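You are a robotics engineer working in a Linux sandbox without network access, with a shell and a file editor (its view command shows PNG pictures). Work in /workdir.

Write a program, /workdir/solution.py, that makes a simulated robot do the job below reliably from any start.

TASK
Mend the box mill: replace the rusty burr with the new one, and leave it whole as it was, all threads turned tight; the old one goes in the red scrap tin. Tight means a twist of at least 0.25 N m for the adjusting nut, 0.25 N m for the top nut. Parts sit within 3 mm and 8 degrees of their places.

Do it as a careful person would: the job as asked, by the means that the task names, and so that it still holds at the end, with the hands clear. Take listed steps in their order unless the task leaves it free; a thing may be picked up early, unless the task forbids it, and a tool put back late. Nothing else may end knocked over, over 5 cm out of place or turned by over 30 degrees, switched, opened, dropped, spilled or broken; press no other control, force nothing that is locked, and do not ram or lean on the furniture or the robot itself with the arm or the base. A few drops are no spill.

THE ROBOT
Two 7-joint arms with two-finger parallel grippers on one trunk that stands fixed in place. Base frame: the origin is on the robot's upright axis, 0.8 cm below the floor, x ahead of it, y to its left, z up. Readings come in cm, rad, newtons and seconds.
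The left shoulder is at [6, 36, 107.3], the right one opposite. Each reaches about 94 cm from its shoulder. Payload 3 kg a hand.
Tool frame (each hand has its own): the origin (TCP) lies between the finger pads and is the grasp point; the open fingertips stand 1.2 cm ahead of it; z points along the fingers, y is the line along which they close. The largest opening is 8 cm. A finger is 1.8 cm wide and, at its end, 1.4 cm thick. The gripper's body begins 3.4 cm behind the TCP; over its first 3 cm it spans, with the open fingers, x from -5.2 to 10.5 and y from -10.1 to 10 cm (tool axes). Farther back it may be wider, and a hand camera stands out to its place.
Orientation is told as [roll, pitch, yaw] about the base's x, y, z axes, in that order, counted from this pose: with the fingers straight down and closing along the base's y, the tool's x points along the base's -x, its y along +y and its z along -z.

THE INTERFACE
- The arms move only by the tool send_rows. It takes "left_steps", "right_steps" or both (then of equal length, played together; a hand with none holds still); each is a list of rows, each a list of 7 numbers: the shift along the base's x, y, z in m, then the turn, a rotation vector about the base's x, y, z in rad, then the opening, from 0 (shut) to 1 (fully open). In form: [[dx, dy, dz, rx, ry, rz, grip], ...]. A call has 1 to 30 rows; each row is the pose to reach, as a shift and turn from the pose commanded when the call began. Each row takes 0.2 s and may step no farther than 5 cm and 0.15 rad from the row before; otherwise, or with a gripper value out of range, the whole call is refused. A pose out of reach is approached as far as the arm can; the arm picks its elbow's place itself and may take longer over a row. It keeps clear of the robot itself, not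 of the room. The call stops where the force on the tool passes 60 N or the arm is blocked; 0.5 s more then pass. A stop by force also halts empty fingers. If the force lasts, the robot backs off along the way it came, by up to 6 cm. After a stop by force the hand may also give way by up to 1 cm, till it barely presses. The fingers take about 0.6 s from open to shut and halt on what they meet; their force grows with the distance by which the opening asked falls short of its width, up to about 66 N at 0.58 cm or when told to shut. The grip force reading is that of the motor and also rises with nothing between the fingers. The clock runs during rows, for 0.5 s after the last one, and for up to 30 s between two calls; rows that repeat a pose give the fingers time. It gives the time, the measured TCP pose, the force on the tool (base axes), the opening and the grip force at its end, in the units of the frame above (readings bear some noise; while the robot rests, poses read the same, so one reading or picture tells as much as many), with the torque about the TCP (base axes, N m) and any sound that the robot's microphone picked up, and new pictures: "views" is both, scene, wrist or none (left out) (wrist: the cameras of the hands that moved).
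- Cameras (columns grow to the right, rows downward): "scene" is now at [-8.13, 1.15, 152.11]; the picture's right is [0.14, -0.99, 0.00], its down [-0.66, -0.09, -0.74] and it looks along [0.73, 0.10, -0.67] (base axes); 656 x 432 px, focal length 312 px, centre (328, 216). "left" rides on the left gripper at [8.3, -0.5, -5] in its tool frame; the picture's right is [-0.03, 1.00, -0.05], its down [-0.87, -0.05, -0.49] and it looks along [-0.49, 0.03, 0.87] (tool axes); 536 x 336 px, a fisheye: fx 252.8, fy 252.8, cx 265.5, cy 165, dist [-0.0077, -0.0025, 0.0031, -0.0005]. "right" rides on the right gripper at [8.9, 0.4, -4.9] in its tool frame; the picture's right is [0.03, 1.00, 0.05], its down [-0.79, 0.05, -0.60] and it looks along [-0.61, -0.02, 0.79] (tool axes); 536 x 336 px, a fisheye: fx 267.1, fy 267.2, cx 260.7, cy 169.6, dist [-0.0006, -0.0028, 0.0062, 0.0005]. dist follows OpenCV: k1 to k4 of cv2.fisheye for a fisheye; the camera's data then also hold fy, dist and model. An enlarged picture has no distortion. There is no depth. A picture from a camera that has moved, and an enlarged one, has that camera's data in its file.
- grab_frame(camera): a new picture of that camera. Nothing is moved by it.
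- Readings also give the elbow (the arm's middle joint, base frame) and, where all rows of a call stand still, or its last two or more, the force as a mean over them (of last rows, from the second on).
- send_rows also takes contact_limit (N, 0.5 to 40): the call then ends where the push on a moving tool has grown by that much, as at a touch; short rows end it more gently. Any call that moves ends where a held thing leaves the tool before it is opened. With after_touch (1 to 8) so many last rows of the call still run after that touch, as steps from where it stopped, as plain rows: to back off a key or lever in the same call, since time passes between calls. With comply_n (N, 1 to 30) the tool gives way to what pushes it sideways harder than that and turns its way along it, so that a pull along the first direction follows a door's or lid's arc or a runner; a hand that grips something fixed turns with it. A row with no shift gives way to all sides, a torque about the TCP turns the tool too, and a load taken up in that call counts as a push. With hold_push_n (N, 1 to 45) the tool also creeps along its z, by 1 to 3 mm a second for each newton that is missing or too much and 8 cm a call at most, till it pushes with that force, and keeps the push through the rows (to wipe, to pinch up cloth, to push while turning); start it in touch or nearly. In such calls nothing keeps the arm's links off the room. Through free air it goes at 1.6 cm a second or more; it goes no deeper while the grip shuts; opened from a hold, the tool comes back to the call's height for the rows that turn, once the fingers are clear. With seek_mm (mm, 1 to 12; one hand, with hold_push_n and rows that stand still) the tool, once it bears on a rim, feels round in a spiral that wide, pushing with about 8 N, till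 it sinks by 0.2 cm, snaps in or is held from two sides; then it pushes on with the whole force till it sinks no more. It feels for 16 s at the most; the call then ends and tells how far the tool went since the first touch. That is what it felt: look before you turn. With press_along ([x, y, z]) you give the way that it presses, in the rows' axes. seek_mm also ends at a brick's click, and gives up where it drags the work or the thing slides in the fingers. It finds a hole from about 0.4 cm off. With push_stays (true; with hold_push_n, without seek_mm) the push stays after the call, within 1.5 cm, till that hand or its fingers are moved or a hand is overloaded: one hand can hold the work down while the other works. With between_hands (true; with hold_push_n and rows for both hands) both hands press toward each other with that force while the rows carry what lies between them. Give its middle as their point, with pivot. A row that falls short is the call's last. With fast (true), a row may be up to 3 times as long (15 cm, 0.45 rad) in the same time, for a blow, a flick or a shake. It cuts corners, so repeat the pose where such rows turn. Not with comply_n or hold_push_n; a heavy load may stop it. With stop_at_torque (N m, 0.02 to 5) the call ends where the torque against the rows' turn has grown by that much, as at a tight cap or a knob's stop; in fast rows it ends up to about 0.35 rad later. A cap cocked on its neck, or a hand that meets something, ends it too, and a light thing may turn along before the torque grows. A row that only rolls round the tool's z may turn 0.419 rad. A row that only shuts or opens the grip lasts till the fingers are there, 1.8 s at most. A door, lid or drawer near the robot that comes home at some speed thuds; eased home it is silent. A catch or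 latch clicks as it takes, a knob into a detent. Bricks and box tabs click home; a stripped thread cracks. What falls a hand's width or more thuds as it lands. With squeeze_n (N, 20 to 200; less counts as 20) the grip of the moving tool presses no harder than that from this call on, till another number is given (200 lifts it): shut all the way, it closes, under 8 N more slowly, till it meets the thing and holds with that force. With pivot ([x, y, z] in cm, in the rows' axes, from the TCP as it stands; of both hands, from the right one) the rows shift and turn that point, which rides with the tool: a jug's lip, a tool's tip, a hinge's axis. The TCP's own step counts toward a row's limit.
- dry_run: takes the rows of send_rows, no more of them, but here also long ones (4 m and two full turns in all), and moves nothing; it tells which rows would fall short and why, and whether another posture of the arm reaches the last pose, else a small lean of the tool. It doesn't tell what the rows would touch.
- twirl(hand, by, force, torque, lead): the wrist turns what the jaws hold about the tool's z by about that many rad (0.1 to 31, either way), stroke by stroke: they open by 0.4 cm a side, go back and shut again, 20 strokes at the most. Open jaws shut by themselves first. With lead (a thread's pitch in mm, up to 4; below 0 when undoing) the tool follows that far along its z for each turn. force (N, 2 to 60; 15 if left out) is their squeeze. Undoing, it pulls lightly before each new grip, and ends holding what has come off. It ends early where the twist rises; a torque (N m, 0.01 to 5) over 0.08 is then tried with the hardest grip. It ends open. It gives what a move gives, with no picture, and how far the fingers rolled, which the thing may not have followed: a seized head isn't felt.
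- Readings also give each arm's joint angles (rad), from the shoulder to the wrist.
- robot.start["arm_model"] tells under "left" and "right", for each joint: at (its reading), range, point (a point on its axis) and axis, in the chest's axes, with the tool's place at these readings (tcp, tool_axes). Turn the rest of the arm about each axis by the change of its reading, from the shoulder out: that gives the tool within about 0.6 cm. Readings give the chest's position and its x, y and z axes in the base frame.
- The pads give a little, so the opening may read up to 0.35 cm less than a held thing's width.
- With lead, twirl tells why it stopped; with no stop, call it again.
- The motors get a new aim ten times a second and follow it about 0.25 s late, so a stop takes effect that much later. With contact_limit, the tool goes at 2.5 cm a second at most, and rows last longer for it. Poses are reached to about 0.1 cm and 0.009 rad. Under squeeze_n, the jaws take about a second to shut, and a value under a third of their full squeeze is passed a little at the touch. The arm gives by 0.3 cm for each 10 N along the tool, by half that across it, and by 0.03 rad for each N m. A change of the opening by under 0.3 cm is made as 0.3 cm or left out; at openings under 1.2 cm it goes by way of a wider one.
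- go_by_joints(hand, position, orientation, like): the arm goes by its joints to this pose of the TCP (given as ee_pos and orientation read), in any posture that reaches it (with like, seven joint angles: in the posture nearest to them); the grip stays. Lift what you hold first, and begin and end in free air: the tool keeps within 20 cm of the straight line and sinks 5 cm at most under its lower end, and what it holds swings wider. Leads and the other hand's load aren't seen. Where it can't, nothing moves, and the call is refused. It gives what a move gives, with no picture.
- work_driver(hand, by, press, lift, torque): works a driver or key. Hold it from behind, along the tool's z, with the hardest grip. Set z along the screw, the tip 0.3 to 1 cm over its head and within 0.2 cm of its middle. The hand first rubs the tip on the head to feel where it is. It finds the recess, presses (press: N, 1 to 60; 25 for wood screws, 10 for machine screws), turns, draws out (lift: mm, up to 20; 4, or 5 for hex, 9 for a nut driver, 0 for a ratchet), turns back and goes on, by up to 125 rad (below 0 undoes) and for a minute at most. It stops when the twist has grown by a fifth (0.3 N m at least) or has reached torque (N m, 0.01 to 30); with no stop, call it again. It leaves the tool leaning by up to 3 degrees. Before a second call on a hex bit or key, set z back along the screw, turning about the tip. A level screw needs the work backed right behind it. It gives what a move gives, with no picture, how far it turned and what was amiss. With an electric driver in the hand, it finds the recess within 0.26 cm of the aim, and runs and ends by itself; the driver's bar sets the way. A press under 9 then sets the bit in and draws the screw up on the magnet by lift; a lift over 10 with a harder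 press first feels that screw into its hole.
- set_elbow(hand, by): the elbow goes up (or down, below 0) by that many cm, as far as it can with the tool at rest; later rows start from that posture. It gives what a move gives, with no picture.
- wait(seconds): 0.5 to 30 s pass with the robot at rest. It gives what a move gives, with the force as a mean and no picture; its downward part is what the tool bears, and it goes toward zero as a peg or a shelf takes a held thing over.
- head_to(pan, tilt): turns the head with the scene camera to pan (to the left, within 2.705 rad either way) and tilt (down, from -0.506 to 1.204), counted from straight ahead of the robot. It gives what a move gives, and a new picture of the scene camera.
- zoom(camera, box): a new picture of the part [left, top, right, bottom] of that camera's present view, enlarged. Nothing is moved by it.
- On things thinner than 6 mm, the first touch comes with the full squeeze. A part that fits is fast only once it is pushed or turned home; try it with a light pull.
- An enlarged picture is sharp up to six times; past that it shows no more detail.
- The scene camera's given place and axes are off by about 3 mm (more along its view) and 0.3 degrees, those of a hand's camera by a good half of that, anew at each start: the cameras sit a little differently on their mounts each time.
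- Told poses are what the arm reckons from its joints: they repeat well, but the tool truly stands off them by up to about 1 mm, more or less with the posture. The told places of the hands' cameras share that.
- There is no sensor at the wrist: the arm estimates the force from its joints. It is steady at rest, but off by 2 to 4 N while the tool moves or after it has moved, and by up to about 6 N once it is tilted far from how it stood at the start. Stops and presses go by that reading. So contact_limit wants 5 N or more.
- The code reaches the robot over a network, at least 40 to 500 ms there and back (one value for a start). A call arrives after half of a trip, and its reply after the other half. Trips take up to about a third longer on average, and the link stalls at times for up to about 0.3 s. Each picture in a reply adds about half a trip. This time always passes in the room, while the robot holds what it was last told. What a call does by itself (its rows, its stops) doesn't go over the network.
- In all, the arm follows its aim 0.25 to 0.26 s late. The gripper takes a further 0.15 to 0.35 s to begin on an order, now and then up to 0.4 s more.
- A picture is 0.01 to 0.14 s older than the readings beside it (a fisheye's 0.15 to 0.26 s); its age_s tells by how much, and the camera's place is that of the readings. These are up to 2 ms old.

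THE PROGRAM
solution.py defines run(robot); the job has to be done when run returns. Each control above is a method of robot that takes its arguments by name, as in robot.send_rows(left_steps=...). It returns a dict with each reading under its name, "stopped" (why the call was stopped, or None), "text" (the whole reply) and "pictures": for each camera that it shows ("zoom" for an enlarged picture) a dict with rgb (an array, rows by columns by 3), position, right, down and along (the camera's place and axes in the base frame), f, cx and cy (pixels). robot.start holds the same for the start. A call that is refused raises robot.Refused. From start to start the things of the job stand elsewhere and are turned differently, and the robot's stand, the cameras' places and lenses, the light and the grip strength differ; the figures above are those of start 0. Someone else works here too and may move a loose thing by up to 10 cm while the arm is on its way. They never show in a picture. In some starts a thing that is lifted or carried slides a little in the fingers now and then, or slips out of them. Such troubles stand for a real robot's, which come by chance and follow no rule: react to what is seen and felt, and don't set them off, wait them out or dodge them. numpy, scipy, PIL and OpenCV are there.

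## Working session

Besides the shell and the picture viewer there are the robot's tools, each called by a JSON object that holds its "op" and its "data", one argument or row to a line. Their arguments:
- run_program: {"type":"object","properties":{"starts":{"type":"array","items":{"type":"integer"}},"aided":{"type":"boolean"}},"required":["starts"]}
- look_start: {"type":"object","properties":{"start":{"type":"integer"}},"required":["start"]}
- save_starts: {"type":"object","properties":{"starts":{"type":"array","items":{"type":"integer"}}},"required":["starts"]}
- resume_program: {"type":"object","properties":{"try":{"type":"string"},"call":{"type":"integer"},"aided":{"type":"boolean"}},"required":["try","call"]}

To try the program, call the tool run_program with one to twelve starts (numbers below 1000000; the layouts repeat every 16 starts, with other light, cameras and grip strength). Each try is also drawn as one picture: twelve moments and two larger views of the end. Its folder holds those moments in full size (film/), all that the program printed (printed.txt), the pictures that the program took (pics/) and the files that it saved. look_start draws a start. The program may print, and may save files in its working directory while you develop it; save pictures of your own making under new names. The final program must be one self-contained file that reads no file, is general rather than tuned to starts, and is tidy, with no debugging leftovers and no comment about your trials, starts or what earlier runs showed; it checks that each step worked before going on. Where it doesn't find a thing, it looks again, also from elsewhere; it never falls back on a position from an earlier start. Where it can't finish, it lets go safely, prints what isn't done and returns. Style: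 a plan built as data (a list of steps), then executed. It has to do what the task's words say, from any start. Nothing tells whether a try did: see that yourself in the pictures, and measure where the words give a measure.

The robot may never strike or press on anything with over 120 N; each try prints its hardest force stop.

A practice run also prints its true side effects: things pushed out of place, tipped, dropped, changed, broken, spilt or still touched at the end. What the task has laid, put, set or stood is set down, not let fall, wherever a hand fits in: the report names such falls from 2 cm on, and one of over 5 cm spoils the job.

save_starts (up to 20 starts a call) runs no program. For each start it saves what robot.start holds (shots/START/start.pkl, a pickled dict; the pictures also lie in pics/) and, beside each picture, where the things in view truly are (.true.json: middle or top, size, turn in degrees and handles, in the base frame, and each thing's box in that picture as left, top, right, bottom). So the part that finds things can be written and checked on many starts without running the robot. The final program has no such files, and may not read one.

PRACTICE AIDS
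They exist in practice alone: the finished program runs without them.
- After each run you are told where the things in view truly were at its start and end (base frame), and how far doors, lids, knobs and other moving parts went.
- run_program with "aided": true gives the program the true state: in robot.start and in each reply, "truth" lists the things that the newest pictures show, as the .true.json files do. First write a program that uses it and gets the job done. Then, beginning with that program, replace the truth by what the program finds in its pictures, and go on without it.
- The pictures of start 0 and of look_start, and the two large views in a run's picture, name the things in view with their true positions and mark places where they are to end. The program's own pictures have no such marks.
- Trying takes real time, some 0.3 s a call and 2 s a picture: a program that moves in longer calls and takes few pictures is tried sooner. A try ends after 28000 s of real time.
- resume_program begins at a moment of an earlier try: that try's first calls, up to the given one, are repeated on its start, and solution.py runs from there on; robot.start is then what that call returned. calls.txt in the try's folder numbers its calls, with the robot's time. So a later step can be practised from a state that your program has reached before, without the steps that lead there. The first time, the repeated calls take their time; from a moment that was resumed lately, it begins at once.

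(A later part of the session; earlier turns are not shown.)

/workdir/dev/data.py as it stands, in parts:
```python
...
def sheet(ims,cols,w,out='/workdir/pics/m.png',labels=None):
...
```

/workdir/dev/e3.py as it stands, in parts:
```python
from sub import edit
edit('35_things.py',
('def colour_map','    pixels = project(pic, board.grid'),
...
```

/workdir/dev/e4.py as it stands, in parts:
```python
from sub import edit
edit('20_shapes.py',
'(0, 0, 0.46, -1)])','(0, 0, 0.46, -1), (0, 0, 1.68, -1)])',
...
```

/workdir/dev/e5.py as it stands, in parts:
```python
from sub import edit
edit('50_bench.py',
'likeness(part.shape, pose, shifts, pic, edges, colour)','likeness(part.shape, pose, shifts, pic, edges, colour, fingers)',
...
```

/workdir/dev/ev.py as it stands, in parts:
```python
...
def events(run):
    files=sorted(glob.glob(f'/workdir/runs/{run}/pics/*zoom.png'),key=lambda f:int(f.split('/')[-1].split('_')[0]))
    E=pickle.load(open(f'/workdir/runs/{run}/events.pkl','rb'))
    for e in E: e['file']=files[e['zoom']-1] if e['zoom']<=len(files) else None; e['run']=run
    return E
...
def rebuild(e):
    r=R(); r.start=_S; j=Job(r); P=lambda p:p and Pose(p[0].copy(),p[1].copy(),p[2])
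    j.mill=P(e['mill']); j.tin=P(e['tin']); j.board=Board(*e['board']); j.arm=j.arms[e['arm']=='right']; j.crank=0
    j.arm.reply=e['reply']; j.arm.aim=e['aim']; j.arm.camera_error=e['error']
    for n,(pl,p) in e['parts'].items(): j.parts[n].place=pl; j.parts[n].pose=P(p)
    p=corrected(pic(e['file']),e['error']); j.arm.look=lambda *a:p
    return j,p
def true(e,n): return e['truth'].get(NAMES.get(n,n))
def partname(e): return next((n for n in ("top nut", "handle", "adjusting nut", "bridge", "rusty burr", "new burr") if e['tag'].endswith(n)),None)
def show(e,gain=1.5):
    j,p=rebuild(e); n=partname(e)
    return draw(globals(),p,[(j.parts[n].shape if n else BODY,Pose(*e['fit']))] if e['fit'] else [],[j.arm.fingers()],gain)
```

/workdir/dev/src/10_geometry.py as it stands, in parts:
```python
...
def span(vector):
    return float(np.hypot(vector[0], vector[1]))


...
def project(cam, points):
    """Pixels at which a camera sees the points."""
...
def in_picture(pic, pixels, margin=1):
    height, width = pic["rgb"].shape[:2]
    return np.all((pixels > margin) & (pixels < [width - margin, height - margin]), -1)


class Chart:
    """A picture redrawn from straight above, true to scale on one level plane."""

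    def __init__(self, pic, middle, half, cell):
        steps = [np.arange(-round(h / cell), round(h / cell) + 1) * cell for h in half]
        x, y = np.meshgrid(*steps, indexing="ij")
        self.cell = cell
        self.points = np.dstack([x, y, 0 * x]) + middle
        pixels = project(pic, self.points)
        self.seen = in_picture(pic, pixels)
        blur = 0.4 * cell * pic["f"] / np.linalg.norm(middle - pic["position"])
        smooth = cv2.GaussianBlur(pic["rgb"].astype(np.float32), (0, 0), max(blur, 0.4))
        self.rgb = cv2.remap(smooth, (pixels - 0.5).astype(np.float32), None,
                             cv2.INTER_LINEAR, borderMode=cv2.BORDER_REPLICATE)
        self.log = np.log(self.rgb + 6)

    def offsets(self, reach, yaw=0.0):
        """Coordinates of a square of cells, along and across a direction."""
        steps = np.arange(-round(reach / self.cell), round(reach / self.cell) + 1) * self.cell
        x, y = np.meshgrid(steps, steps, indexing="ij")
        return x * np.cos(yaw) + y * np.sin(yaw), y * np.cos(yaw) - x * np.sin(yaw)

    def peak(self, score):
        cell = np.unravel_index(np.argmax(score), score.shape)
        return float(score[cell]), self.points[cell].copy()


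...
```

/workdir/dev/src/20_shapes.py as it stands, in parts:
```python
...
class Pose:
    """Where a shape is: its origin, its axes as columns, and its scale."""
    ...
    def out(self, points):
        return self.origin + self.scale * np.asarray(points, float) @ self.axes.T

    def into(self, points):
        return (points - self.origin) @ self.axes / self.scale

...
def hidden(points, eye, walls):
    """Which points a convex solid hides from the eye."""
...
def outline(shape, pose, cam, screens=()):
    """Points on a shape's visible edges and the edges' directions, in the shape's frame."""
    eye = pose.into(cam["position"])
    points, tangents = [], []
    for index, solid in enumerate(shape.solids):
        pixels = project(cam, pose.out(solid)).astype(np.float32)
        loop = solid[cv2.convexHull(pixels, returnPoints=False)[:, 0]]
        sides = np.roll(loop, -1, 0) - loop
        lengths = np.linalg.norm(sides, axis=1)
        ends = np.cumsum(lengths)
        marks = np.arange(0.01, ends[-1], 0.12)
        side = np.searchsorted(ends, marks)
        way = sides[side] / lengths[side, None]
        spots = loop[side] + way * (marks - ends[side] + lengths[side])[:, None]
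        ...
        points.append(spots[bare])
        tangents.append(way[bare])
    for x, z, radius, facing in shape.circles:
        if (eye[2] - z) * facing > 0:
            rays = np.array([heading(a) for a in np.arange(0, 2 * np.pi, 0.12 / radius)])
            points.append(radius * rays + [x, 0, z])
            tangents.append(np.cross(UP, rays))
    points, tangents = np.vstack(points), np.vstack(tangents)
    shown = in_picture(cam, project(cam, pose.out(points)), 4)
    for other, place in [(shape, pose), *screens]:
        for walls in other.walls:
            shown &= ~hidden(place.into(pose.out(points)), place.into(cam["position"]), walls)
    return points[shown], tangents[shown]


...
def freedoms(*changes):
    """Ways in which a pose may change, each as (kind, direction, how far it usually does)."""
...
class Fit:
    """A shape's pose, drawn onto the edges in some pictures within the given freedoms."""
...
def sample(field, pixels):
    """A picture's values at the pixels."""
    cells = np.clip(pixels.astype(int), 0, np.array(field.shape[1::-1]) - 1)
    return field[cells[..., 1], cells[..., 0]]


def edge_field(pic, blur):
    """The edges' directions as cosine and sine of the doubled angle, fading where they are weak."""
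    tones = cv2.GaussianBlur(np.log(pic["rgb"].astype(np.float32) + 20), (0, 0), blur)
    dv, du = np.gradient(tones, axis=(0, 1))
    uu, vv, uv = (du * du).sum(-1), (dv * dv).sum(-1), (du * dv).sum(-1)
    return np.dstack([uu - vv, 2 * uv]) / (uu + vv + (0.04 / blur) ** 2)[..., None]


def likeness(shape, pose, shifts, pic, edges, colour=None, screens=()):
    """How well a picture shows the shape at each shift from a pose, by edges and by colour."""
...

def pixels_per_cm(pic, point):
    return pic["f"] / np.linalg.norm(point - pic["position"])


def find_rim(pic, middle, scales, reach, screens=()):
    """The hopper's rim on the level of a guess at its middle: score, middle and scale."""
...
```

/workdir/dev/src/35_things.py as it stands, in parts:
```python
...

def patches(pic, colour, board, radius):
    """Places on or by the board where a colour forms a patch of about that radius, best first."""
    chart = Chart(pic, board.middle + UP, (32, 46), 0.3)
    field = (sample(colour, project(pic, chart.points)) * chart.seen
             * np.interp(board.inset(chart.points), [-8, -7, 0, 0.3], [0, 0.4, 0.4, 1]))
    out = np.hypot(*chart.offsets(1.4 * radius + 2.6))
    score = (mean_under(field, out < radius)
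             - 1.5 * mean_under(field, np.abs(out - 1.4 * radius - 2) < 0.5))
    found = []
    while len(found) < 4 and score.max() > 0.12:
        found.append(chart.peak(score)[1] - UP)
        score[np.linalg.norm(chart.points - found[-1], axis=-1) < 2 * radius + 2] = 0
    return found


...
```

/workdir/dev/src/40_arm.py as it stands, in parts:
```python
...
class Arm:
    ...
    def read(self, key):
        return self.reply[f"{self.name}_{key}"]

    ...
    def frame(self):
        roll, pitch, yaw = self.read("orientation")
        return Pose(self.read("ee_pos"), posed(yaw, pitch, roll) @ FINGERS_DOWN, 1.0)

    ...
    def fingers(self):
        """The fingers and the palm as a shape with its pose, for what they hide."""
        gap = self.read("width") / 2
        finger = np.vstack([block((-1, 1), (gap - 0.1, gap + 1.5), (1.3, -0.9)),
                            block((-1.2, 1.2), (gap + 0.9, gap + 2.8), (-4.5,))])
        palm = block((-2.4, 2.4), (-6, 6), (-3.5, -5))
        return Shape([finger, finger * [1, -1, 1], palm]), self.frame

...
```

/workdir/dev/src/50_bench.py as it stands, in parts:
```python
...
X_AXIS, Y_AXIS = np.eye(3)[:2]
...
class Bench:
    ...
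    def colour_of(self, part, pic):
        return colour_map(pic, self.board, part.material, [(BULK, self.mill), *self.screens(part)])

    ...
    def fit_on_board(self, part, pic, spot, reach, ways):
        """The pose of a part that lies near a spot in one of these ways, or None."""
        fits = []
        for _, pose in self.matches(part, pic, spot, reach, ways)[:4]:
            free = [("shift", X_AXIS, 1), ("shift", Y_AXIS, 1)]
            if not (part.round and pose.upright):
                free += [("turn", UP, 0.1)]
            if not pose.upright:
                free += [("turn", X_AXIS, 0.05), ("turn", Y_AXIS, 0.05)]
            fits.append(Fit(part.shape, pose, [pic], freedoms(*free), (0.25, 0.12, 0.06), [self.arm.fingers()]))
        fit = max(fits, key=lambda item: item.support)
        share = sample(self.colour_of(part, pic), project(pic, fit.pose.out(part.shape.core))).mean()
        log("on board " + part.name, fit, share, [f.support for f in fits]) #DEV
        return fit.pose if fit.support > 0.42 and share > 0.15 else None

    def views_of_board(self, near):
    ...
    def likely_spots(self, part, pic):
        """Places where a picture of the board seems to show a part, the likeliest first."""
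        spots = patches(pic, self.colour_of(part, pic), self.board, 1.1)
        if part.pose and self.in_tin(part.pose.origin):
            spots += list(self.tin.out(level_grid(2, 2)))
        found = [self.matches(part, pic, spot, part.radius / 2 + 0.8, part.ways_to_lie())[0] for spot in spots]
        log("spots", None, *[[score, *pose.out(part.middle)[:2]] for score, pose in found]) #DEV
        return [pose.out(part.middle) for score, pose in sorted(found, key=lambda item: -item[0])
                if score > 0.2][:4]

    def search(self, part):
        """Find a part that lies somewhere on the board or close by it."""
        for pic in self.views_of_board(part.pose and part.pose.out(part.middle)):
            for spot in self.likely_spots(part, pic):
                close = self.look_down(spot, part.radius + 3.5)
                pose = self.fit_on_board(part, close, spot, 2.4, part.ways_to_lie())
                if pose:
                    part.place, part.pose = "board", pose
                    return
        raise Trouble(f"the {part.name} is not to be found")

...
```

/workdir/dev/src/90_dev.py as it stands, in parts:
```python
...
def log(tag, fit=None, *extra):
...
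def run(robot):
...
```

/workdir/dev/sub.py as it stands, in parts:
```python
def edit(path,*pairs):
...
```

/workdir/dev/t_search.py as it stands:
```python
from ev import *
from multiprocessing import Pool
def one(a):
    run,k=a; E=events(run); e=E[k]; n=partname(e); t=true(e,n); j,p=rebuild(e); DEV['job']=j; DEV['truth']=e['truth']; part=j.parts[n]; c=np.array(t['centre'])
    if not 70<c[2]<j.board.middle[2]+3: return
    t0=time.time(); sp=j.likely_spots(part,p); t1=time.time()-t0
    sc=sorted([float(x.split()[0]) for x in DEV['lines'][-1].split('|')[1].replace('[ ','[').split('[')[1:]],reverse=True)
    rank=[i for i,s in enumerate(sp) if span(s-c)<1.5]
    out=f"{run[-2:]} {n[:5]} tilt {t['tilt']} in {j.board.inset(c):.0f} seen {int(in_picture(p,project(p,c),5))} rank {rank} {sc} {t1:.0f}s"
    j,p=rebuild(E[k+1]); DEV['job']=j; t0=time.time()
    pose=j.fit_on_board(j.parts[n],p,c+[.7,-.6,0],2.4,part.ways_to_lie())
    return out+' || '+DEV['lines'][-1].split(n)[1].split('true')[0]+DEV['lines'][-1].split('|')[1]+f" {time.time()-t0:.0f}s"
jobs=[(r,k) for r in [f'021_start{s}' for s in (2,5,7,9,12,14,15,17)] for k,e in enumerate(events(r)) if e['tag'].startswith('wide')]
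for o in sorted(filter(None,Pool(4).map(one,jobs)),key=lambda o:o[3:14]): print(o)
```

```bash
cd /workdir && ls runs | tr '\n' ' '; ls runs/029_start9/pics | grep png | tr '\n' ' '; cat dev/data.py; cat dev/mkresume.py
```

```text
002_start0 003_start0 004_start0 005_start0 006_start0 007_start0 008_start0 009_start0 010_start0 011_start0 012_start0 013_start0 013_start1 013_start10 013_start11 013_start13 013_start3 013_start4 013_start8 015_start0 016_start1 016_start10 016_start11 016_start13 016_start3 016_start4 016_start6 016_start8 017_start10 018_start8 019_start10 020_start8 021_start12 021_start14 021_start15 021_start17 021_start2 021_start5 021_start7 021_start9 022_start7 023_start15 024_start0 024_start10 024_start2 024_start4 024_start7 024_start8 025_start0 026_start0 026_start12 026_start14 026_start15 026_start3 026_start5 026_start9 027_start0 028_start9 029_start9 194_zoom.png 195_left.png 196_right.png 200_zoom.png 213_zoom.png 215_zoom.png 217_zoom.png 221_zoom.png 223_zoom.png 225_zoom.png 229_zoom.png 240_zoom.png 250_zoom.png 261_zoom.png 263_zoom.png 266_zoom.png 268_zoom.png 270_zoom.png import json,glob,pickle,numpy as np,cv2
def pic(f):
    d=json.load(open(f[:-4]+'.json')); d={k:(np.array(v) if isinstance(v,list) else v) for k,v in d.items()}
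    d['rgb']=cv2.imread(f)[:,:,::-1].copy(); return d
def zooms(run): return [pic(f) for f in sorted(glob.glob(f'/workdir/runs/{run}/pics/*zoom.png'),key=lambda f:int(f.split('/')[-1].split('_')[0]))]
def truth(s):
    th={}
    for c in ('scene','right','left'):
        for t in json.load(open(f'/workdir/shots/{s}/pics/000_{c}.true.json'))['things']:
            if 'centre' in t and 'size' in t: th[t['name']]=t
    return th
def start(s): return pickle.load(open(f'/workdir/shots/{s}/start.pkl','rb'))
def sheet(ims,cols,w,out='/workdir/pics/m.png',labels=None):
    ims=[cv2.resize(np.ascontiguousarray(i),None,fx=w/max(i.shape[:2]),fy=w/max(i.shape[:2]),interpolation=cv2.INTER_AREA) for i in ims]
    h=max(i.shape[0] for i in ims); M=np.zeros((h*((len(ims)+cols-1)//cols),w*cols,3),np.uint8)
    for k,i in enumerate(ims):
        if i.ndim==2: i=np.dstack([i]*3)
        i=np.ascontiguousarray(i.clip(0,255).astype(np.uint8))
        if labels: cv2.putText(i,str(labels[k]),(2,12),0,.42,(0,255,255),1)
        M[k//cols*h:k//cols*h+i.shape[0],k%cols*w:k%cols*w+i.shape[1]]=i[:,:w]
    cv2.imwrite(out,M[:,:,::-1])
def draw(G,pic,items,screens=(),gain=1.4):
    im=(pic['rgb']*gain).clip(0,255).astype(np.uint8).copy()
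    for sh,po in items:
        p,_=G['outline'](sh,po,pic,screens)
        for u,v in G['project'](pic,po.out(p)): cv2.circle(im,(int(round((u-.5)*8)),int(round((v-.5)*8))),6,(0,255,0),-1,cv2.LINE_AA,3)
    return im
"""usage: mkresume.py EXP.py RUN:CALL ...   -> solution.py that restores the job's state and calls experiment(job, key)"""
import sys,pickle,base64,glob,zlib,numpy as np,cv2
sys.path.insert(0,'/workdir/dev')
from data import zooms
states={}
for a in sys.argv[2:]:
    run,call=a.split(':')[:2]; call=int(call); base=(a.split(':')+[run])[2]
    E=pickle.load(open(f'/workdir/runs/{run}/events.pkl','rb'))
    e=dict([e for e in E if e['call']==call][-1])
    z=zooms(base)[0]; z['rgb']=cv2.imencode('.jpg',z['rgb'],[1,92])[1].tobytes(); e['overview']=z
    t=[float(l.split()[1]) for l in open(f'/workdir/runs/{run}/calls.txt') if l.split()[0]==str(call)][0]
    e['key']=a; states[t]=e; print(a,t,e['tag'])
blob=base64.b64encode(zlib.compress(pickle.dumps(states))).decode()
src=''.join(open(f).read() for f in sorted(glob.glob('/workdir/dev/src/*.py')))
open('/workdir/solution.py','w').write(src+open(sys.argv[1]).read()+f'''
import base64, zlib
STATES = pickle.loads(zlib.decompress(base64.b64decode("{blob}")))
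def steps(job, first, last=None):
    titles = [s[0] for s in PLAN]
    for step in PLAN[titles.index(first):titles.index(last) + 1 if last else None]:
        if not carry_out(job, *step): return False
    return True
def plain_run(robot):
    a, b = robot.grab_frame(camera="left"), robot.grab_frame(camera="right")
    r = dict(robot.wait(seconds=0.5)); r["pictures"] = {{**a["pictures"], **b["pictures"]}}
    e = STATES[min(STATES, key=lambda t: abs(t + 1.5 - r["t"]))]
    robot.start = r; DEV["calls"] += e["call"]; DEV["truth"] = {{**e["truth"], **DEV["truth"]}}
    j = DEV["job"] = Job(robot); P = lambda p: p and Pose(p[0].copy(), p[1].copy(), p[2])
    j.mill = P(e["mill"]); j.tin = P(e["tin"]); j.board = Board(*e["board"]); j.arm = j.arms[e["arm"] == "right"]; j.crank = 0.0
    j.first_yaw = e.get("first_yaw", j.mill.yaw)
    for n, (hold, y, t) in e.get("extra", {{}}).items(): j.parts[n].yaw_on_mill = y; j.parts[n].turns = t
    if "extra" not in e: j.parts["bridge"].yaw_on_mill = np.pi * (abs(wrap(j.mill.yaw - j.arm.yaw_for(j.mill.origin, np.mean(WRIST_RANGE)))) > np.pi / 2)
    j.arm.aim = e["aim"]; j.arm.commanded_axes = tool_frame(e["aim"]).axes; j.arm.camera_error = e["error"]
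    for n, (pl, p) in e["parts"].items(): j.parts[n].place = pl; j.parts[n].pose = P(p)
    j.arm.opening = 0 if j.arm.read("gripper_force") > 8 else j.arm.read("width")
    j.overview = dict(e["overview"]); j.overview["rgb"] = cv2.imdecode(np.frombuffer(j.overview["rgb"], np.uint8), 1)
    experiment(j, e["key"])
''')
```

```bash
cd /workdir/dev && python3 - <<'E'
s=open('ev.py').read()
s=s.replace("    for e in E: e['file']","    if E and len(files)==max(e['zoom'] for e in E)+1 and run[:3] in ('027','028','029'): files=files[1:]\n    for e in E: e['file']")
open('ev.py','w').write(s)
E
cat > t_acc.py <<'E'
from ev import *
import sys
def measures(e):
    n=partname(e); j,p=rebuild(e); part=j.parts[n]; pose=Pose(*e['fit']); t=true(e,n)
    err=span(pose.out(part.middle)-np.array(t['centre']))
    fine=pixels_per_cm(p,pose.origin)
    edges=edge_field(p,max(1.0,0.05*fine))
    lk=likeness(part.shape,pose,np.zeros((1,3)),p,edges,None,[j.arm.fingers()])[0]
    fit=Fit(part.shape,pose,[p],freedoms(("shift",X_AXIS,.01)),(0.06,),[j.arm.fingers()])
    col=j.colour_of(part,p); share=sample(col,project(p,pose.out(part.shape.core))).mean()
    return n,e['run'],e['call'],t['tilt'],round(err,2),round(fit.support,2),round(lk,2),round(share,2),round(fine)
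O=[]
for r in sorted(glob.glob('../runs/02[1-9]*')):
    r=os.path.basename(r)
    if r[:3] in('022','023','025'): continue
    for e in events(r):
        if e['tag'].startswith('on board') and e['file'] and true(e,partname(e)): O.append(measures(e))
for n in sorted({o[0] for o in O}):
    A=np.array([o[5:] for o in O if o[0]==n and o[4]<1.0 and o[3]<10])
    print(n,len(A),'med',np.median(A,0),'min',A.min(0))
    for o in O:
        if o[0]==n and (o[4]>=1.0 or o[3]>=10): print('   ',o[1:])
E
python3 t_acc.py 2>&1 | sed 's/np.float64//g;s/np.float32//g'
```

```text
adjusting nut 18 med [ 0.86  0.83  1.   68.  ] min [ 0.73  0.78  0.67 49.  ]
    ('024_start8', 209, 0, 7.48, 0.0, (0.02), (0.0), 68)
bridge 15 med [ 0.67  0.88  1.   26.  ] min [ 0.51  0.78  0.96 24.  ]
handle 13 med [ 0.68  0.73  0.83 30.  ] min [ 0.56  0.61  0.7  25.  ]
    ('026_start0', 85, 76, 0.18, 0.56, (0.66), (0.71), 28)
    ('027_start0', 294, 76, 0.06, 0.57, (0.58), (0.65), 31)
    ('027_start0', 310, 76, 0.14, 0.54, (0.56), (0.82), 27)
    ('027_start0', 313, 76, 0.07, 0.61, (0.74), (0.98), 19)
new burr 65 med [ 0.79  0.61  0.7  47.  ] min [ 0.67  0.47  0.05 40.  ]
    ('021_start12', 214, 0, 1.34, 0.08, (0.11), (0.0), 50)
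    ('021_start12', 218, 0, 14.86, 0.37, (0.28), (0.32), 41)
    ('021_start15', 189, 0, 2.08, 0.14, (-0.05), (0.55), 48)
    ('021_start15', 196, 0, 2.14, 0.11, (-0.02), (0.54), 48)
    ('021_start15', 203, 0, 2.05, 0.12, (-0.04), (0.47), 48)
    ('021_start15', 210, 0, 2.02, 0.16, (-0.03), (0.5), 49)
    ('021_start2', 222, 0, 22.56, 0.14, (0.14), (1.0), 40)
    ('021_start2', 231, 0, 22.61, 0.14, (0.15), (1.0), 40)
    ('021_start2', 240, 0, 22.72, 0.14, (0.14), (1.0), 40)
    ('029_start9', 175, 105, 17.61, 0.34, (0.32), (0.39), 45)
    ('029_start9', 177, 105, 12.7, 0.58, (0.51), (0.41), 45)
    ('029_start9', 180, 105, 12.04, 0.13, (0.16), (0.8), 51)
    ('029_start9', 184, 105, 22.56, 0.43, (0.51), (0.73), 46)
    ('029_start9', 187, 105, 22.54, 0.62, (0.59), (0.71), 58)
    ('029_start9', 197, 105, 22.36, 0.63, (0.6), (0.71), 57)
    ('029_start9', 207, 105, 22.41, 0.63, (0.6), (0.71), 57)
    ('029_start9', 217, 105, 22.42, 0.3, (0.28), (0.72), 57)
    ('029_start9', 221, 105, 14.19, 0.34, (0.39), (0.87), 45)
    ('029_start9', 223, 105, 17.54, 0.39, (0.32), (0.38), 45)
    ('029_start9', 225, 105, 0.13, 0.56, (0.42), (0.72), 45)
top nut 20 med [ 0.78  0.82  1.   68.  ] min [ 0.62  0.62  0.72 50.  ]
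```

```bash
cd /workdir/dev && python3 - <<'E'
from ev import *
E=events('029_start9')
L=[e for e in E if e['tag'].startswith('on board') and e['call'] in (161,177,184,187,221,225)]
sheet([show(e,1.2) for e in L],3,520,labels=[e['call'] for e in L])
E
```

```text
(no output)
```

View /workdir/pics/m.png

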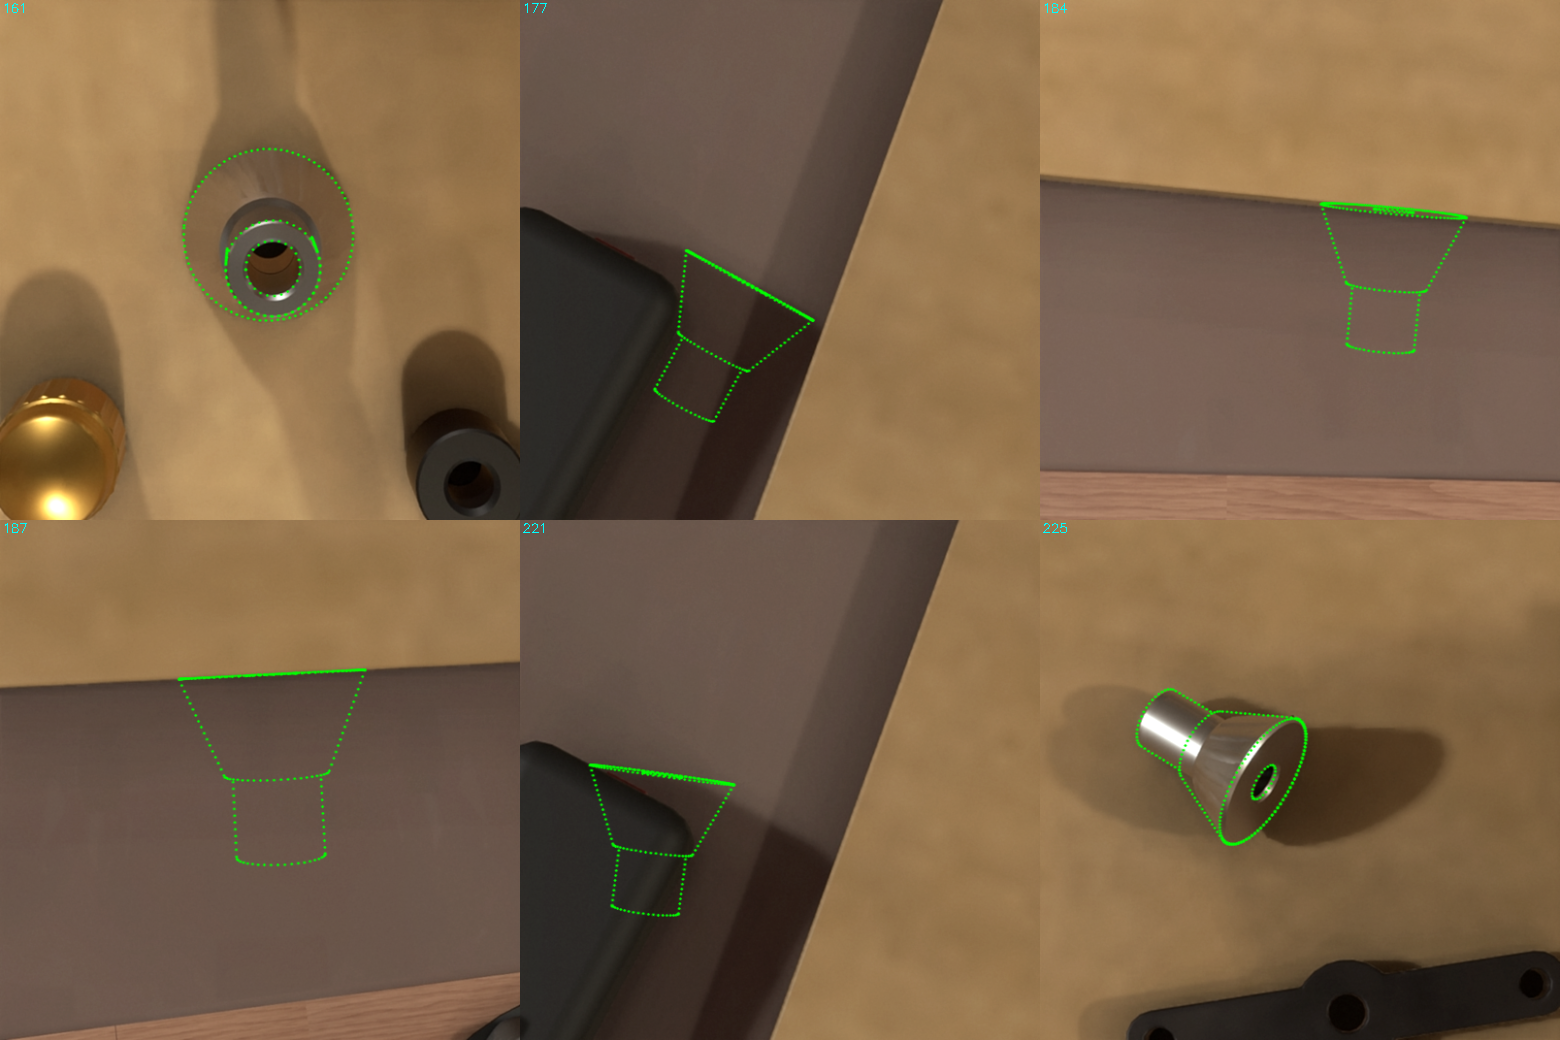

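```bash
cd /workdir/dev && cat sub.py && python3 - <<'E'
from sub import edit
edit('20_shapes.py', '''    shown = in_picture(cam, project(cam, pose.out(points)), 4)
    for other, place in [(shape, pose), *screens]:
        for walls in other.walls:
            shown &= ~hidden(place.into(pose.out(points)), place.into(cam["position"]), walls)
    return points[shown], tangents[shown]
''','''    pixels = project(cam, pose.out(points))
    shown = in_picture(cam, pixels, 4)
    for other, place in [(shape, pose), *screens]:
        for walls in other.walls:
            shown &= ~hidden(place.into(pose.out(points)), place.into(cam["position"]), walls)
    for first, second in sorted(cKDTree(pixels).query_pairs(0.075 * pixels_per_cm(cam, pose.origin))):
        shown[second] &= ~shown[first]
    return points[shown], tangents[shown]
''','''def pixels_per_cm(pic, point):
    return pic["f"] / np.linalg.norm(point - pic["position"])


''','',
'''"""Points on a shape's visible edges and the edges' directions, in the shape's frame."""''',
'''"""Points on a shape's visible edges and the edges' directions, in the shape's frame.

    Of points that fall together in the picture, only one is kept.
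    """''')
edit('10_geometry.py','''class Chart:''','''def pixels_per_cm(pic, point):
    return pic["f"] / np.linalg.norm(point - pic["position"])


class Chart:''')
E
python3 t_acc.py 2>&1 | sed 's/np.float64//g;s/np.float32//g'
```

```text
def edit(path,*pairs):
    path='/workdir/dev/src/'+path; s=open(path).read()
    for a,b in zip(pairs[::2],pairs[1::2]):
        if isinstance(a,tuple):
            i=s.index(a[0]); k=s.index(a[1],i+1); s=s[:i]+b+s[k:]
        else:
            assert s.count(a)==1,(s.count(a),a); s=s.replace(a,b)
    open(path,'w').write(s)
adjusting nut 18 med [ 0.87  0.84  1.   68.  ] min [ 0.74  0.78  0.67 49.  ]
    ('024_start8', 209, 0, 7.48, 0.0, (0.02), (0.0), 68)
bridge 15 med [ 0.67  0.88  1.   26.  ] min [ 0.5   0.77  0.96 24.  ]
handle 13 med [ 0.7   0.73  0.83 30.  ] min [ 0.57  0.62  0.7  25.  ]
    ('026_start0', 85, 76, 0.18, 0.58, (0.69), (0.71), 28)
    ('027_start0', 294, 76, 0.06, 0.57, (0.61), (0.65), 31)
    ('027_start0', 310, 76, 0.14, 0.55, (0.61), (0.82), 27)
    ('027_start0', 313, 76, 0.07, 0.59, (0.74), (0.98), 19)
new burr 65 med [ 0.75  0.6   0.7  47.  ] min [ 0.59  0.48  0.05 40.  ]
    ('021_start12', 214, 0, 1.34, 0.06, (0.1), (0.0), 50)
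    ('021_start12', 218, 0, 14.86, 0.33, (0.23), (0.32), 41)
    ('021_start15', 189, 0, 2.08, 0.15, (-0.06), (0.55), 48)
    ('021_start15', 196, 0, 2.14, 0.12, (-0.03), (0.54), 48)
    ('021_start15', 203, 0, 2.05, 0.13, (-0.05), (0.47), 48)
    ('021_start15', 210, 0, 2.02, 0.18, (-0.05), (0.5), 49)
    ('021_start2', 222, 0, 22.56, 0.14, (0.15), (1.0), 40)
    ('021_start2', 231, 0, 22.61, 0.15, (0.16), (1.0), 40)
    ('021_start2', 240, 0, 22.72, 0.15, (0.15), (1.0), 40)
    ('029_start9', 175, 105, 17.61, 0.29, (0.31), (0.39), 45)
    ('029_start9', 177, 105, 12.7, 0.3, (0.25), (0.41), 45)
    ('029_start9', 180, 105, 12.04, 0.12, (0.15), (0.8), 51)
    ('029_start9', 184, 105, 22.56, 0.37, (0.36), (0.73), 46)
    ('029_start9', 187, 105, 22.54, 0.29, (0.25), (0.71), 58)
    ('029_start9', 197, 105, 22.36, 0.29, (0.26), (0.71), 57)
    ('029_start9', 207, 105, 22.41, 0.29, (0.26), (0.71), 57)
    ('029_start9', 217, 105, 22.42, 0.26, (0.23), (0.72), 57)
    ('029_start9', 221, 105, 14.19, 0.23, (0.2), (0.87), 45)
    ('029_start9', 223, 105, 17.54, 0.36, (0.3), (0.38), 45)
    ('029_start9', 225, 105, 0.13, 0.49, (0.41), (0.72), 45)
top nut 20 med [ 0.78  0.82  1.   68.  ] min [ 0.63  0.69  0.72 50.  ]
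```

```bash
cd /workdir/dev && python3 - <<'E'
s=open('t_acc.py').read()
s=s.replace("    return n,e['run']","""    tones=np.log(cv2.GaussianBlur(p['rgb'].astype(np.float32),(0,0),1.0)+20)
    hull=cv2.convexHull(project(p,pose.out(part.corners)).astype(np.int32))
    m=np.zeros(col.shape,np.uint8); cv2.polylines(m,[hull],True,1,int(1.6*fine)); cv2.polylines(m,[hull],True,0,int(.5*fine)); cv2.fillConvexPoly(m,hull,0)
    px=project(p,pose.out(part.shape.core))
    d=cKDTree(tones[m>0][::7]).query(sample(tones,px))[0]
    nov=np.mean(d>0.03)
    return n,e['run']""").replace("round(fine)","round(nov,2),round(d.mean(),3)")
open('t_acc.py','w').write(s)
E
python3 t_acc.py 2>&1 | sed 's/np.float64//g;s/np.float32//g'
```

```text
adjusting nut 18 med [0.87 0.84 1.   1.   0.32] min [0.74 0.78 0.67 1.   0.2 ]
    ('024_start8', 209, 0, 7.48, 0.0, (0.02), (0.0), (0.0), (0.002))
bridge 15 med [0.67 0.88 1.   1.   0.44] min [0.5  0.77 0.96 1.   0.26]
handle 13 med [0.7  0.73 0.83 1.   0.36] min [0.57 0.62 0.7  1.   0.23]
    ('026_start0', 85, 76, 0.18, 0.58, (0.69), (0.71), (1.0), (0.305))
    ('027_start0', 294, 76, 0.06, 0.57, (0.61), (0.65), (1.0), (0.518))
    ('027_start0', 310, 76, 0.14, 0.55, (0.61), (0.82), (1.0), (0.114))
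    ('027_start0', 313, 76, 0.07, 0.59, (0.74), (0.98), (1.0), (0.483))
new burr 65 med [0.75 0.6  0.7  0.93 0.26] min [0.59 0.48 0.05 0.54 0.06]
    ('021_start12', 214, 0, 1.34, 0.06, (0.1), (0.0), (0.0), (0.002))
    ('021_start12', 218, 0, 14.86, 0.33, (0.23), (0.32), (0.71), (0.146))
    ('021_start15', 189, 0, 2.08, 0.15, (-0.06), (0.55), (0.04), (0.007))
    ('021_start15', 196, 0, 2.14, 0.12, (-0.03), (0.54), (0.0), (0.006))
    ('021_start15', 203, 0, 2.05, 0.13, (-0.05), (0.47), (0.0), (0.005))
    ('021_start15', 210, 0, 2.02, 0.18, (-0.05), (0.5), (0.0), (0.006))
    ('021_start2', 222, 0, 22.56, 0.14, (0.15), (1.0), (0.0), (0.003))
    ('021_start2', 231, 0, 22.61, 0.15, (0.16), (1.0), (0.0), (0.003))
    ('021_start2', 240, 0, 22.72, 0.15, (0.15), (1.0), (0.0), (0.004))
    ('029_start9', 175, 105, 17.61, 0.29, (0.31), (0.39), (0.0), (0.009))
    ('029_start9', 177, 105, 12.7, 0.3, (0.25), (0.41), (0.0), (0.005))
    ('029_start9', 180, 105, 12.04, 0.12, (0.15), (0.8), (0.0), (0.006))
    ('029_start9', 184, 105, 22.56, 0.37, (0.36), (0.73), (0.0), (0.002))
    ('029_start9', 187, 105, 22.54, 0.29, (0.25), (0.71), (0.0), (0.002))
    ('029_start9', 197, 105, 22.36, 0.29, (0.26), (0.71), (0.0), (0.002))
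    ('029_start9', 207, 105, 22.41, 0.29, (0.26), (0.71), (0.0), (0.002))
    ('029_start9', 217, 105, 22.42, 0.26, (0.23), (0.72), (0.0), (0.002))
    ('029_start9', 221, 105, 14.19, 0.23, (0.2), (0.87), (0.07), (0.02))
    ('029_start9', 223, 105, 17.54, 0.36, (0.3), (0.38), (0.0), (0.008))
    ('029_start9', 225, 105, 0.13, 0.49, (0.41), (0.72), (1.0), (0.342))
top nut 20 med [0.78 0.82 1.   1.   0.37] min [0.63 0.69 0.72 1.   0.19]
```

```bash
cd /workdir/dev && sed -i 's/Pool(4)/Pool(2)/' t_search.py && time python3 t_search.py 2>&1 | cut -c1-200
```

```text
12 adjus tilt 90 in -2 seen 0 rank [] [] 0s ||  sup 0.49 yaw 3.1 tilt 89.7 err [-0.57 -1.97  1.04]  0.0 [0.49 0.49 0.49 0.49] 1s
t2 bridg tilt 0 in 7 seen 1 rank [0, 2, 3] [0.76, 0.42, 0.34, 0.32] 3s ||  sup 0.50 yaw 4.5 tilt 0.0 err [ 0.   -0.03 -0.01]  1.0 [0.5  0.47 0.22 0.17] 1s
14 bridg tilt 180 in 10 seen 1 rank [0, 1, 2] [0.7, 0.37, 0.33] 2s ||  sup 0.63 yaw -169.5 tilt 0.0 err [0.03 0.07 0.  ]  1.0 [0.63 0.61 0.25 0.22] 1s
15 bridg tilt 0 in 10 seen 1 rank [0, 1, 2] [0.87, 0.78, 0.75] 2s ||  sup 0.49 yaw -125.9 tilt 0.0 err [ 0.02 -0.04  0.  ]  1.0 [0.49 0.22 0.29 0.26] 1s
15 bridg tilt 0 in 12 seen 1 rank [0, 1, 2] [0.72, 0.32, 0.31] 3s ||  sup 0.65 yaw 6.1 tilt 0.0 err [0.1  0.16 0.  ]  1.0 [0.65 0.41 0.33 0.27] 1s
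17 bridg tilt 180 in 0 seen 1 rank [0, 1] [0.8, 0.6] 2s ||  sup 0.58 yaw 84.5 tilt 0.0 err [-0.01  0.06  0.  ]  1.0 [0.58 0.51 0.28 0.31] 1s
t2 handl tilt 76 in -7 seen 1 rank [0] [0.64] 4s ||  sup 0.59 yaw -117.1 tilt 81.1 err [ 0.14 -0.12 -0.11]  0.46 [0.51 0.59 0.23 0.36] 5s
t5 handl tilt 76 in 5 seen 1 rank [0, 1] [0.58, 0.57, 0.45, 0.39] 14s ||  sup 0.62 yaw 154.2 tilt 76.3 err [-0.15 -0.21  0.12]  0.89 [0.62 0.35 0.54 0.41] 4s
t9 handl tilt 75 in 2 seen 0 rank [] [0.4] 4s ||  sup 0.62 yaw 65.0 tilt 80.3 err [-0.06 -0.05  0.32]  0.72 [0.62 0.27 0.26 0.33] 5s
12 handl tilt 0 in 8 seen 1 rank [0, 1] [0.57, 0.56] 8s ||  sup 0.77 yaw -111.4 tilt 0.0 err [-0.04  0.05 -0.03]  0.95 [0.77 0.75 0.51 0.19] 4s
17 handl tilt 49 in -1 seen 1 rank [] [] 0s ||  sup 0.44 yaw 93.2 tilt 0.0 err [-0.94  0.05  0.1 ]  0.84 [0.39 0.32 0.34 0.44] 5s
t2 new b tilt 0 in 3 seen 1 rank [0] [0.59, 0.36, 0.21, 0.2] 1s ||  sup 0.76 yaw -180.0 tilt 0.0 err [-0.08  0.03 -0.04]  0.83 [0.76 0.34 0.28 0.23] 1s
t2 new b tilt 0 in 8 seen 1 rank [] [0.33, 0.24, 0.19, 0.12] 1s ||  sup 0.72 yaw -180.0 tilt 0.0 err [ 0.03  0.02 -0.04]  0.52 [0.72 0.31 0.31 0.28] 1s
t2 new b tilt 105 in 7 seen 1 rank [0] [0.31, 0.21, 0.18, 0.17] 1s ||  sup 0.52 yaw 56.6 tilt 106.2 err [-0.01 -0.04  0.13]  0.75 [0.52 0.44 0.29 0.27] 1s
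t5 new b tilt 0 in 9 seen 1 rank [0] [0.39, 0.35, 0.27, 0.2] 1s ||  sup 0.71 yaw -180.0 tilt 0.0 err [0.01 0.01 0.02]  0.72 [0.71 0.28 0.35 0.27] 1s
t7 new b tilt 0 in 6 seen 1 rank [0] [0.51, 0.29, 0.28, 0.2] 1s ||  sup 0.67 yaw -180.0 tilt 0.0 err [-0.   -0.06 -0.05]  0.74 [0.67 0.23 0.28 0.28] 1s
t7 new b tilt 105 in 5 seen 1 rank [0] [0.38, 0.33, 0.3, 0.26] 1s ||  sup 0.59 yaw 160.7 tilt 106.6 err [-0.04  0.02  0.01]  0.84 [0.59 0.37 0.3  0.31] 1s
t9 new b tilt 0 in 14 seen 1 rank [0] [0.58, 0.35, 0.28, 0.25] 1s ||  sup 0.82 yaw -180.0 tilt 0.0 err [-0.12 -0.05  0.02]  0.77 [0.82 0.27 0.38 0.21] 1s
t9 new b tilt 0 in 13 seen 1 rank [0] [0.56, 0.3, 0.26, 0.18] 1s ||  sup 0.85 yaw -180.0 tilt 0.0 err [-0.04 -0.05  0.02]  0.71 [0.85 0.26 0.24 0.23] 1s
t9 new b tilt 105 in 10 seen 1 rank [0] [0.32, 0.29, 0.28, 0.18] 1s ||  sup 0.66 yaw 166.7 tilt 103.6 err [-0.11 -0.06  0.18]  0.62 [0.66 0.33 0.3  0.31] 1s
12 new b tilt 0 in 1 seen 1 rank [] [0.37, 0.28, 0.26, 0.24] 1s ||  sup 0.45 yaw -142.3 tilt 106.3 err [ 2.74 -2.1  -0.4 ]  0.1 [0.45 0.22 0.38 0.14] 1s
14 new b tilt 0 in 7 seen 1 rank [0] [0.54, 0.46, 0.38, 0.37] 1s ||  sup 0.70 yaw -180.0 tilt 0.0 err [-0.02  0.02 -0.03]  0.87 [0.7  0.24 0.3  0.17] 1s
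14 new b tilt 0 in 7 seen 1 rank [0] [0.57, 0.41, 0.33, 0.31] 1s ||  sup 0.69 yaw -180.0 tilt 0.0 err [ 0.05  0.   -0.03]  0.85 [0.69 0.21 0.24 0.2 ] 1s
14 new b tilt 0 in 7 seen 1 rank [0] [0.57, 0.29, 0.25, 0.24] 1s ||  sup 0.76 yaw -180.0 tilt 0.0 err [-0.02 -0.05 -0.03]  0.81 [0.76 0.27 0.2  0.21] 1s
17 new b tilt 105 in 5 seen 1 rank [1] [0.41, 0.33, 0.28, 0.25] 1s ||  sup 0.64 yaw 168.5 tilt 106.9 err [-0.02 -0.04  0.05]  0.43 [0.64 0.49 0.36 0.39] 1s
17 rusty tilt 105 in 10 seen 1 rank [0] [0.67, 0.39, 0.26, 0.18] 1s ||  sup 0.73 yaw 163.8 tilt 106.0 err [-0.03  0.    0.08]  0.99 [0.73 0.54 0.41 0.33] 1s
t5 top n tilt 111 in 13 seen 1 rank [0] [0.68] 0s ||  sup 0.87 yaw 2.6 tilt 111.2 err [-0.09  0.04 -0.01]  1.0 [0.87 0.61 0.59 0.71] 1s
12 top n tilt 88 in -4 seen 0 rank [0] [0.63, 0.18] 1s ||  sup 0.78 yaw 175.9 tilt 89.7 err [-0.05  0.07  0.06]  1.0 [0.78 0.78 0.7  0.5 ] 1s
15 top n tilt 88 in -10 seen 0 rank [] [] 0s ||  sup 0.78 yaw 23.9 tilt 89.4 err [-0.02 -0.04  0.02]  1.0 [0.78 0.61 0.74 0.7 ] 1s
17 top n tilt 88 in -2 seen 1 rank [0] [0.79] 0s ||  sup 0.68 yaw -180.0 tilt 0.0 err [ 0.01  0.06 -0.19]  0.87 [0.68 0.68 0.52 0.5 ] 1s
real	0m56.165s
user	1m29.626s
sys	0m15.174s
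```

```bash
cd /workdir/dev && python3 - <<'E'
from sub import edit
edit('35_things.py','''def patches(pic''','''def stands_out(pic, shape, pose):
    """Whether a picture has colours within a shape's outline that are not found round it."""
    tones = np.log(cv2.GaussianBlur(pic["rgb"].astype(np.float32), (0, 0), 1.0) + 20)
    hull = cv2.convexHull(project(pic, pose.out(np.vstack(shape.solids))).astype(np.int32))
    outside = cv2.fillConvexPoly(np.ones(tones.shape[:2], np.uint8), hull, 0)
    away = cv2.distanceTransform(outside, cv2.DIST_L2, 3) / pixels_per_cm(pic, pose.origin)
    around = tones[(away > 0.25) & (away < 0.8)][::3]
    within = sample(tones, project(pic, pose.out(shape.core)))
    return len(around) > 0 and np.mean(cKDTree(around).query(within)[0] > 0.03) > 0.3


def patches(pic''','len(found) < 4 and','len(found) < count and','def patches(pic, colour, board, radius):','def patches(pic, colour, board, radius, count=4):')
edit('50_bench.py','''        return fit.pose if fit.support > 0.42 and share > 0.15 else None
''','''        found = fit.support > 0.4 and share > 0.15 and stands_out(pic, part.shape, fit.pose)
        return fit.pose if found else None
''','self.board, 1.1)','self.board, 1.1, 10 if part.round else 4)',
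'''                if score > 0.2][:4]''','''                if score > 0.2 and stands_out(pic, part.shape, pose)][:4]''')
E
sed -i 's/rank {rank}/rank {rank} of {len(sp)}/' t_search.py; python3 t_search.py 2>&1 | cut -d'|' -f1
cat >> t_acc.py <<'E'
print([o for o in O if o[7]<.4 and o[4]<1])
E
python3 t_acc.py | tail -1
```

```text
12 adjus tilt 90 in -2 seen 0 rank [] of 0 [] 0s 
t2 bridg tilt 0 in 7 seen 1 rank [0, 1] of 2 [0.76, 0.42, 0.34, 0.32] 3s 
14 bridg tilt 180 in 10 seen 1 rank [0, 1] of 2 [0.7, 0.37, 0.33] 3s 
15 bridg tilt 0 in 10 seen 1 rank [0, 1, 2] of 3 [0.87, 0.78, 0.75] 3s 
15 bridg tilt 0 in 12 seen 1 rank [0, 1, 2] of 3 [0.72, 0.32, 0.31] 3s 
17 bridg tilt 180 in 0 seen 1 rank [0, 1] of 2 [0.8, 0.6] 2s 
t2 handl tilt 76 in -7 seen 1 rank [0] of 1 [0.64] 4s 
t5 handl tilt 76 in 5 seen 1 rank [0, 1] of 2 [0.58, 0.57, 0.45, 0.39] 15s 
t9 handl tilt 75 in 2 seen 0 rank [] of 1 [0.4] 4s 
12 handl tilt 0 in 8 seen 1 rank [0, 1] of 2 [0.57, 0.56] 9s 
17 handl tilt 49 in -1 seen 1 rank [] of 0 [] 0s 
t2 new b tilt 0 in 3 seen 1 rank [0] of 2 [0.59, 0.36, 0.28, 0.25, 0.23, 0.21, 0.2, 0.2, 0.14, 0.11] 2s 
t2 new b tilt 0 in 8 seen 1 rank [1] of 2 [0.33, 0.24, 0.22, 0.22, 0.21, 0.21, 0.19, 0.14, 0.12, 0.12] 3s 
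t2 new b tilt 105 in 7 seen 1 rank [] of 1 [0.31, 0.25, 0.22, 0.21, 0.2, 0.19, 0.18, 0.17, 0.16, 0.14] 2s 
t5 new b tilt 0 in 9 seen 1 rank [0] of 4 [0.39, 0.35, 0.3, 0.29, 0.29, 0.28, 0.27, 0.26, 0.26, 0.2] 2s 
t7 new b tilt 0 in 6 seen 1 rank [0] of 2 [0.51, 0.29, 0.28, 0.28, 0.27, 0.24, 0.2, 0.17, 0.14, 0.14] 2s 
t7 new b tilt 105 in 5 seen 1 rank [0] of 2 [0.38, 0.33, 0.33, 0.3, 0.27, 0.27, 0.26, 0.22, 0.19, 0.17] 2s 
t9 new b tilt 0 in 14 seen 1 rank [0] of 1 [0.58, 0.35, 0.3, 0.28, 0.27, 0.25, 0.24, 0.24, 0.23, 0.18] 3s 
t9 new b tilt 0 in 13 seen 1 rank [0] of 3 [0.56, 0.38, 0.31, 0.3, 0.29, 0.26, 0.21, 0.18, 0.18, 0.17] 2s 
t9 new b tilt 105 in 10 seen 1 rank [0] of 2 [0.32, 0.29, 0.29, 0.28, 0.28, 0.28, 0.25, 0.22, 0.18, 0.17] 3s 
12 new b tilt 0 in 1 seen 1 rank [] of 3 [0.37, 0.33, 0.29, 0.29, 0.28, 0.26, 0.26, 0.26, 0.24, 0.17] 2s 
14 new b tilt 0 in 7 seen 1 rank [0] of 4 [0.54, 0.46, 0.38, 0.37, 0.27, 0.27, 0.25, 0.21, 0.15, 0.11] 3s 
14 new b tilt 0 in 7 seen 1 rank [0] of 4 [0.57, 0.41, 0.39, 0.36, 0.33, 0.31, 0.31, 0.31, 0.29, 0.24] 3s 
14 new b tilt 0 in 7 seen 1 rank [0] of 4 [0.57, 0.29, 0.27, 0.25, 0.24, 0.21, 0.21, 0.15, 0.14, 0.14] 3s 
17 new b tilt 105 in 5 seen 1 rank [1] of 4 [0.41, 0.33, 0.31, 0.29, 0.28, 0.25, 0.24, 0.21] 2s 
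17 rusty tilt 105 in 10 seen 1 rank [0] of 2 [0.67, 0.39, 0.26, 0.18] 1s 
t5 top n tilt 111 in 13 seen 1 rank [0] of 1 [0.68] 0s 
12 top n tilt 88 in -4 seen 0 rank [0] of 1 [0.63, 0.18] 1s 
15 top n tilt 88 in -10 seen 0 rank [] of 0 [] 0s 
17 top n tilt 88 in -2 seen 1 rank [0] of 1 [0.79] 0s 
[('new burr', '021_start2', 218, 0, 0.03, 0.61, np.float64(0.48), np.float32(0.08), np.float64(1.0), np.float64(0.206)), ('new burr', '021_start2', 227, 0, 0.01, 0.63, np.float64(0.52), np.float32(0.08), np.float64(0.96), np.float64(0.205)), ('new burr', '021_start2', 236, 0, 0.12, 0.6, np.float64(0.5), np.float32(0.05), np.float64(1.0), np.float64(0.205))]
```

```bash
cd /workdir/dev && python3 - <<'E'
from sub import edit
edit('50_bench.py',('''        return [pose.out(part.middle) for score, pose in sorted(found''','''    def search(self, part)'''),
'''        found.sort(key=lambda item: -item[0] - 0.15 * stands_out(pic, part.shape, item[1]))
        return [pose.out(part.middle) for score, pose in found if score > 0.2][:4]

''')
from ev import *
E=events('021_start2')
L=[e for e in E if e['tag'].startswith('on board') and e['call'] in (218,236)]
ims=[]
for e in L:
    j,p=rebuild(e); ims+=[show(e,1.2),255*j.colour_of(j.parts['new burr'],p)]
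    print({n:(v[0],v[1] and v[1][0]) for n,v in e['parts'].items()})
sheet(ims,4,350)
E
```

```text
{'top nut': ('unknown', array([72.48,  5.85, 95.38])), 'handle': ('unknown', array([73.36,  9.19, 95.64])), 'adjusting nut': ('unknown', array([73.34,  9.26, 95.34])), 'bridge': ('board', array([76.  , 18.4 , 76.34])), 'rusty burr': ('unknown', array([72.02,  5.32, 93.64])), 'new burr': ('board', array([64.6 ,  9.1 , 76.34]))}
{'top nut': ('unknown', array([72.48,  5.85, 95.38])), 'handle': ('unknown', array([73.36,  9.19, 95.64])), 'adjusting nut': ('unknown', array([73.34,  9.26, 95.34])), 'bridge': ('board', array([76.  , 18.4 , 76.34])), 'rusty burr': ('unknown', array([72.02,  5.32, 93.64])), 'new burr': ('board', array([64.58,  9.12, 76.34]))}
```

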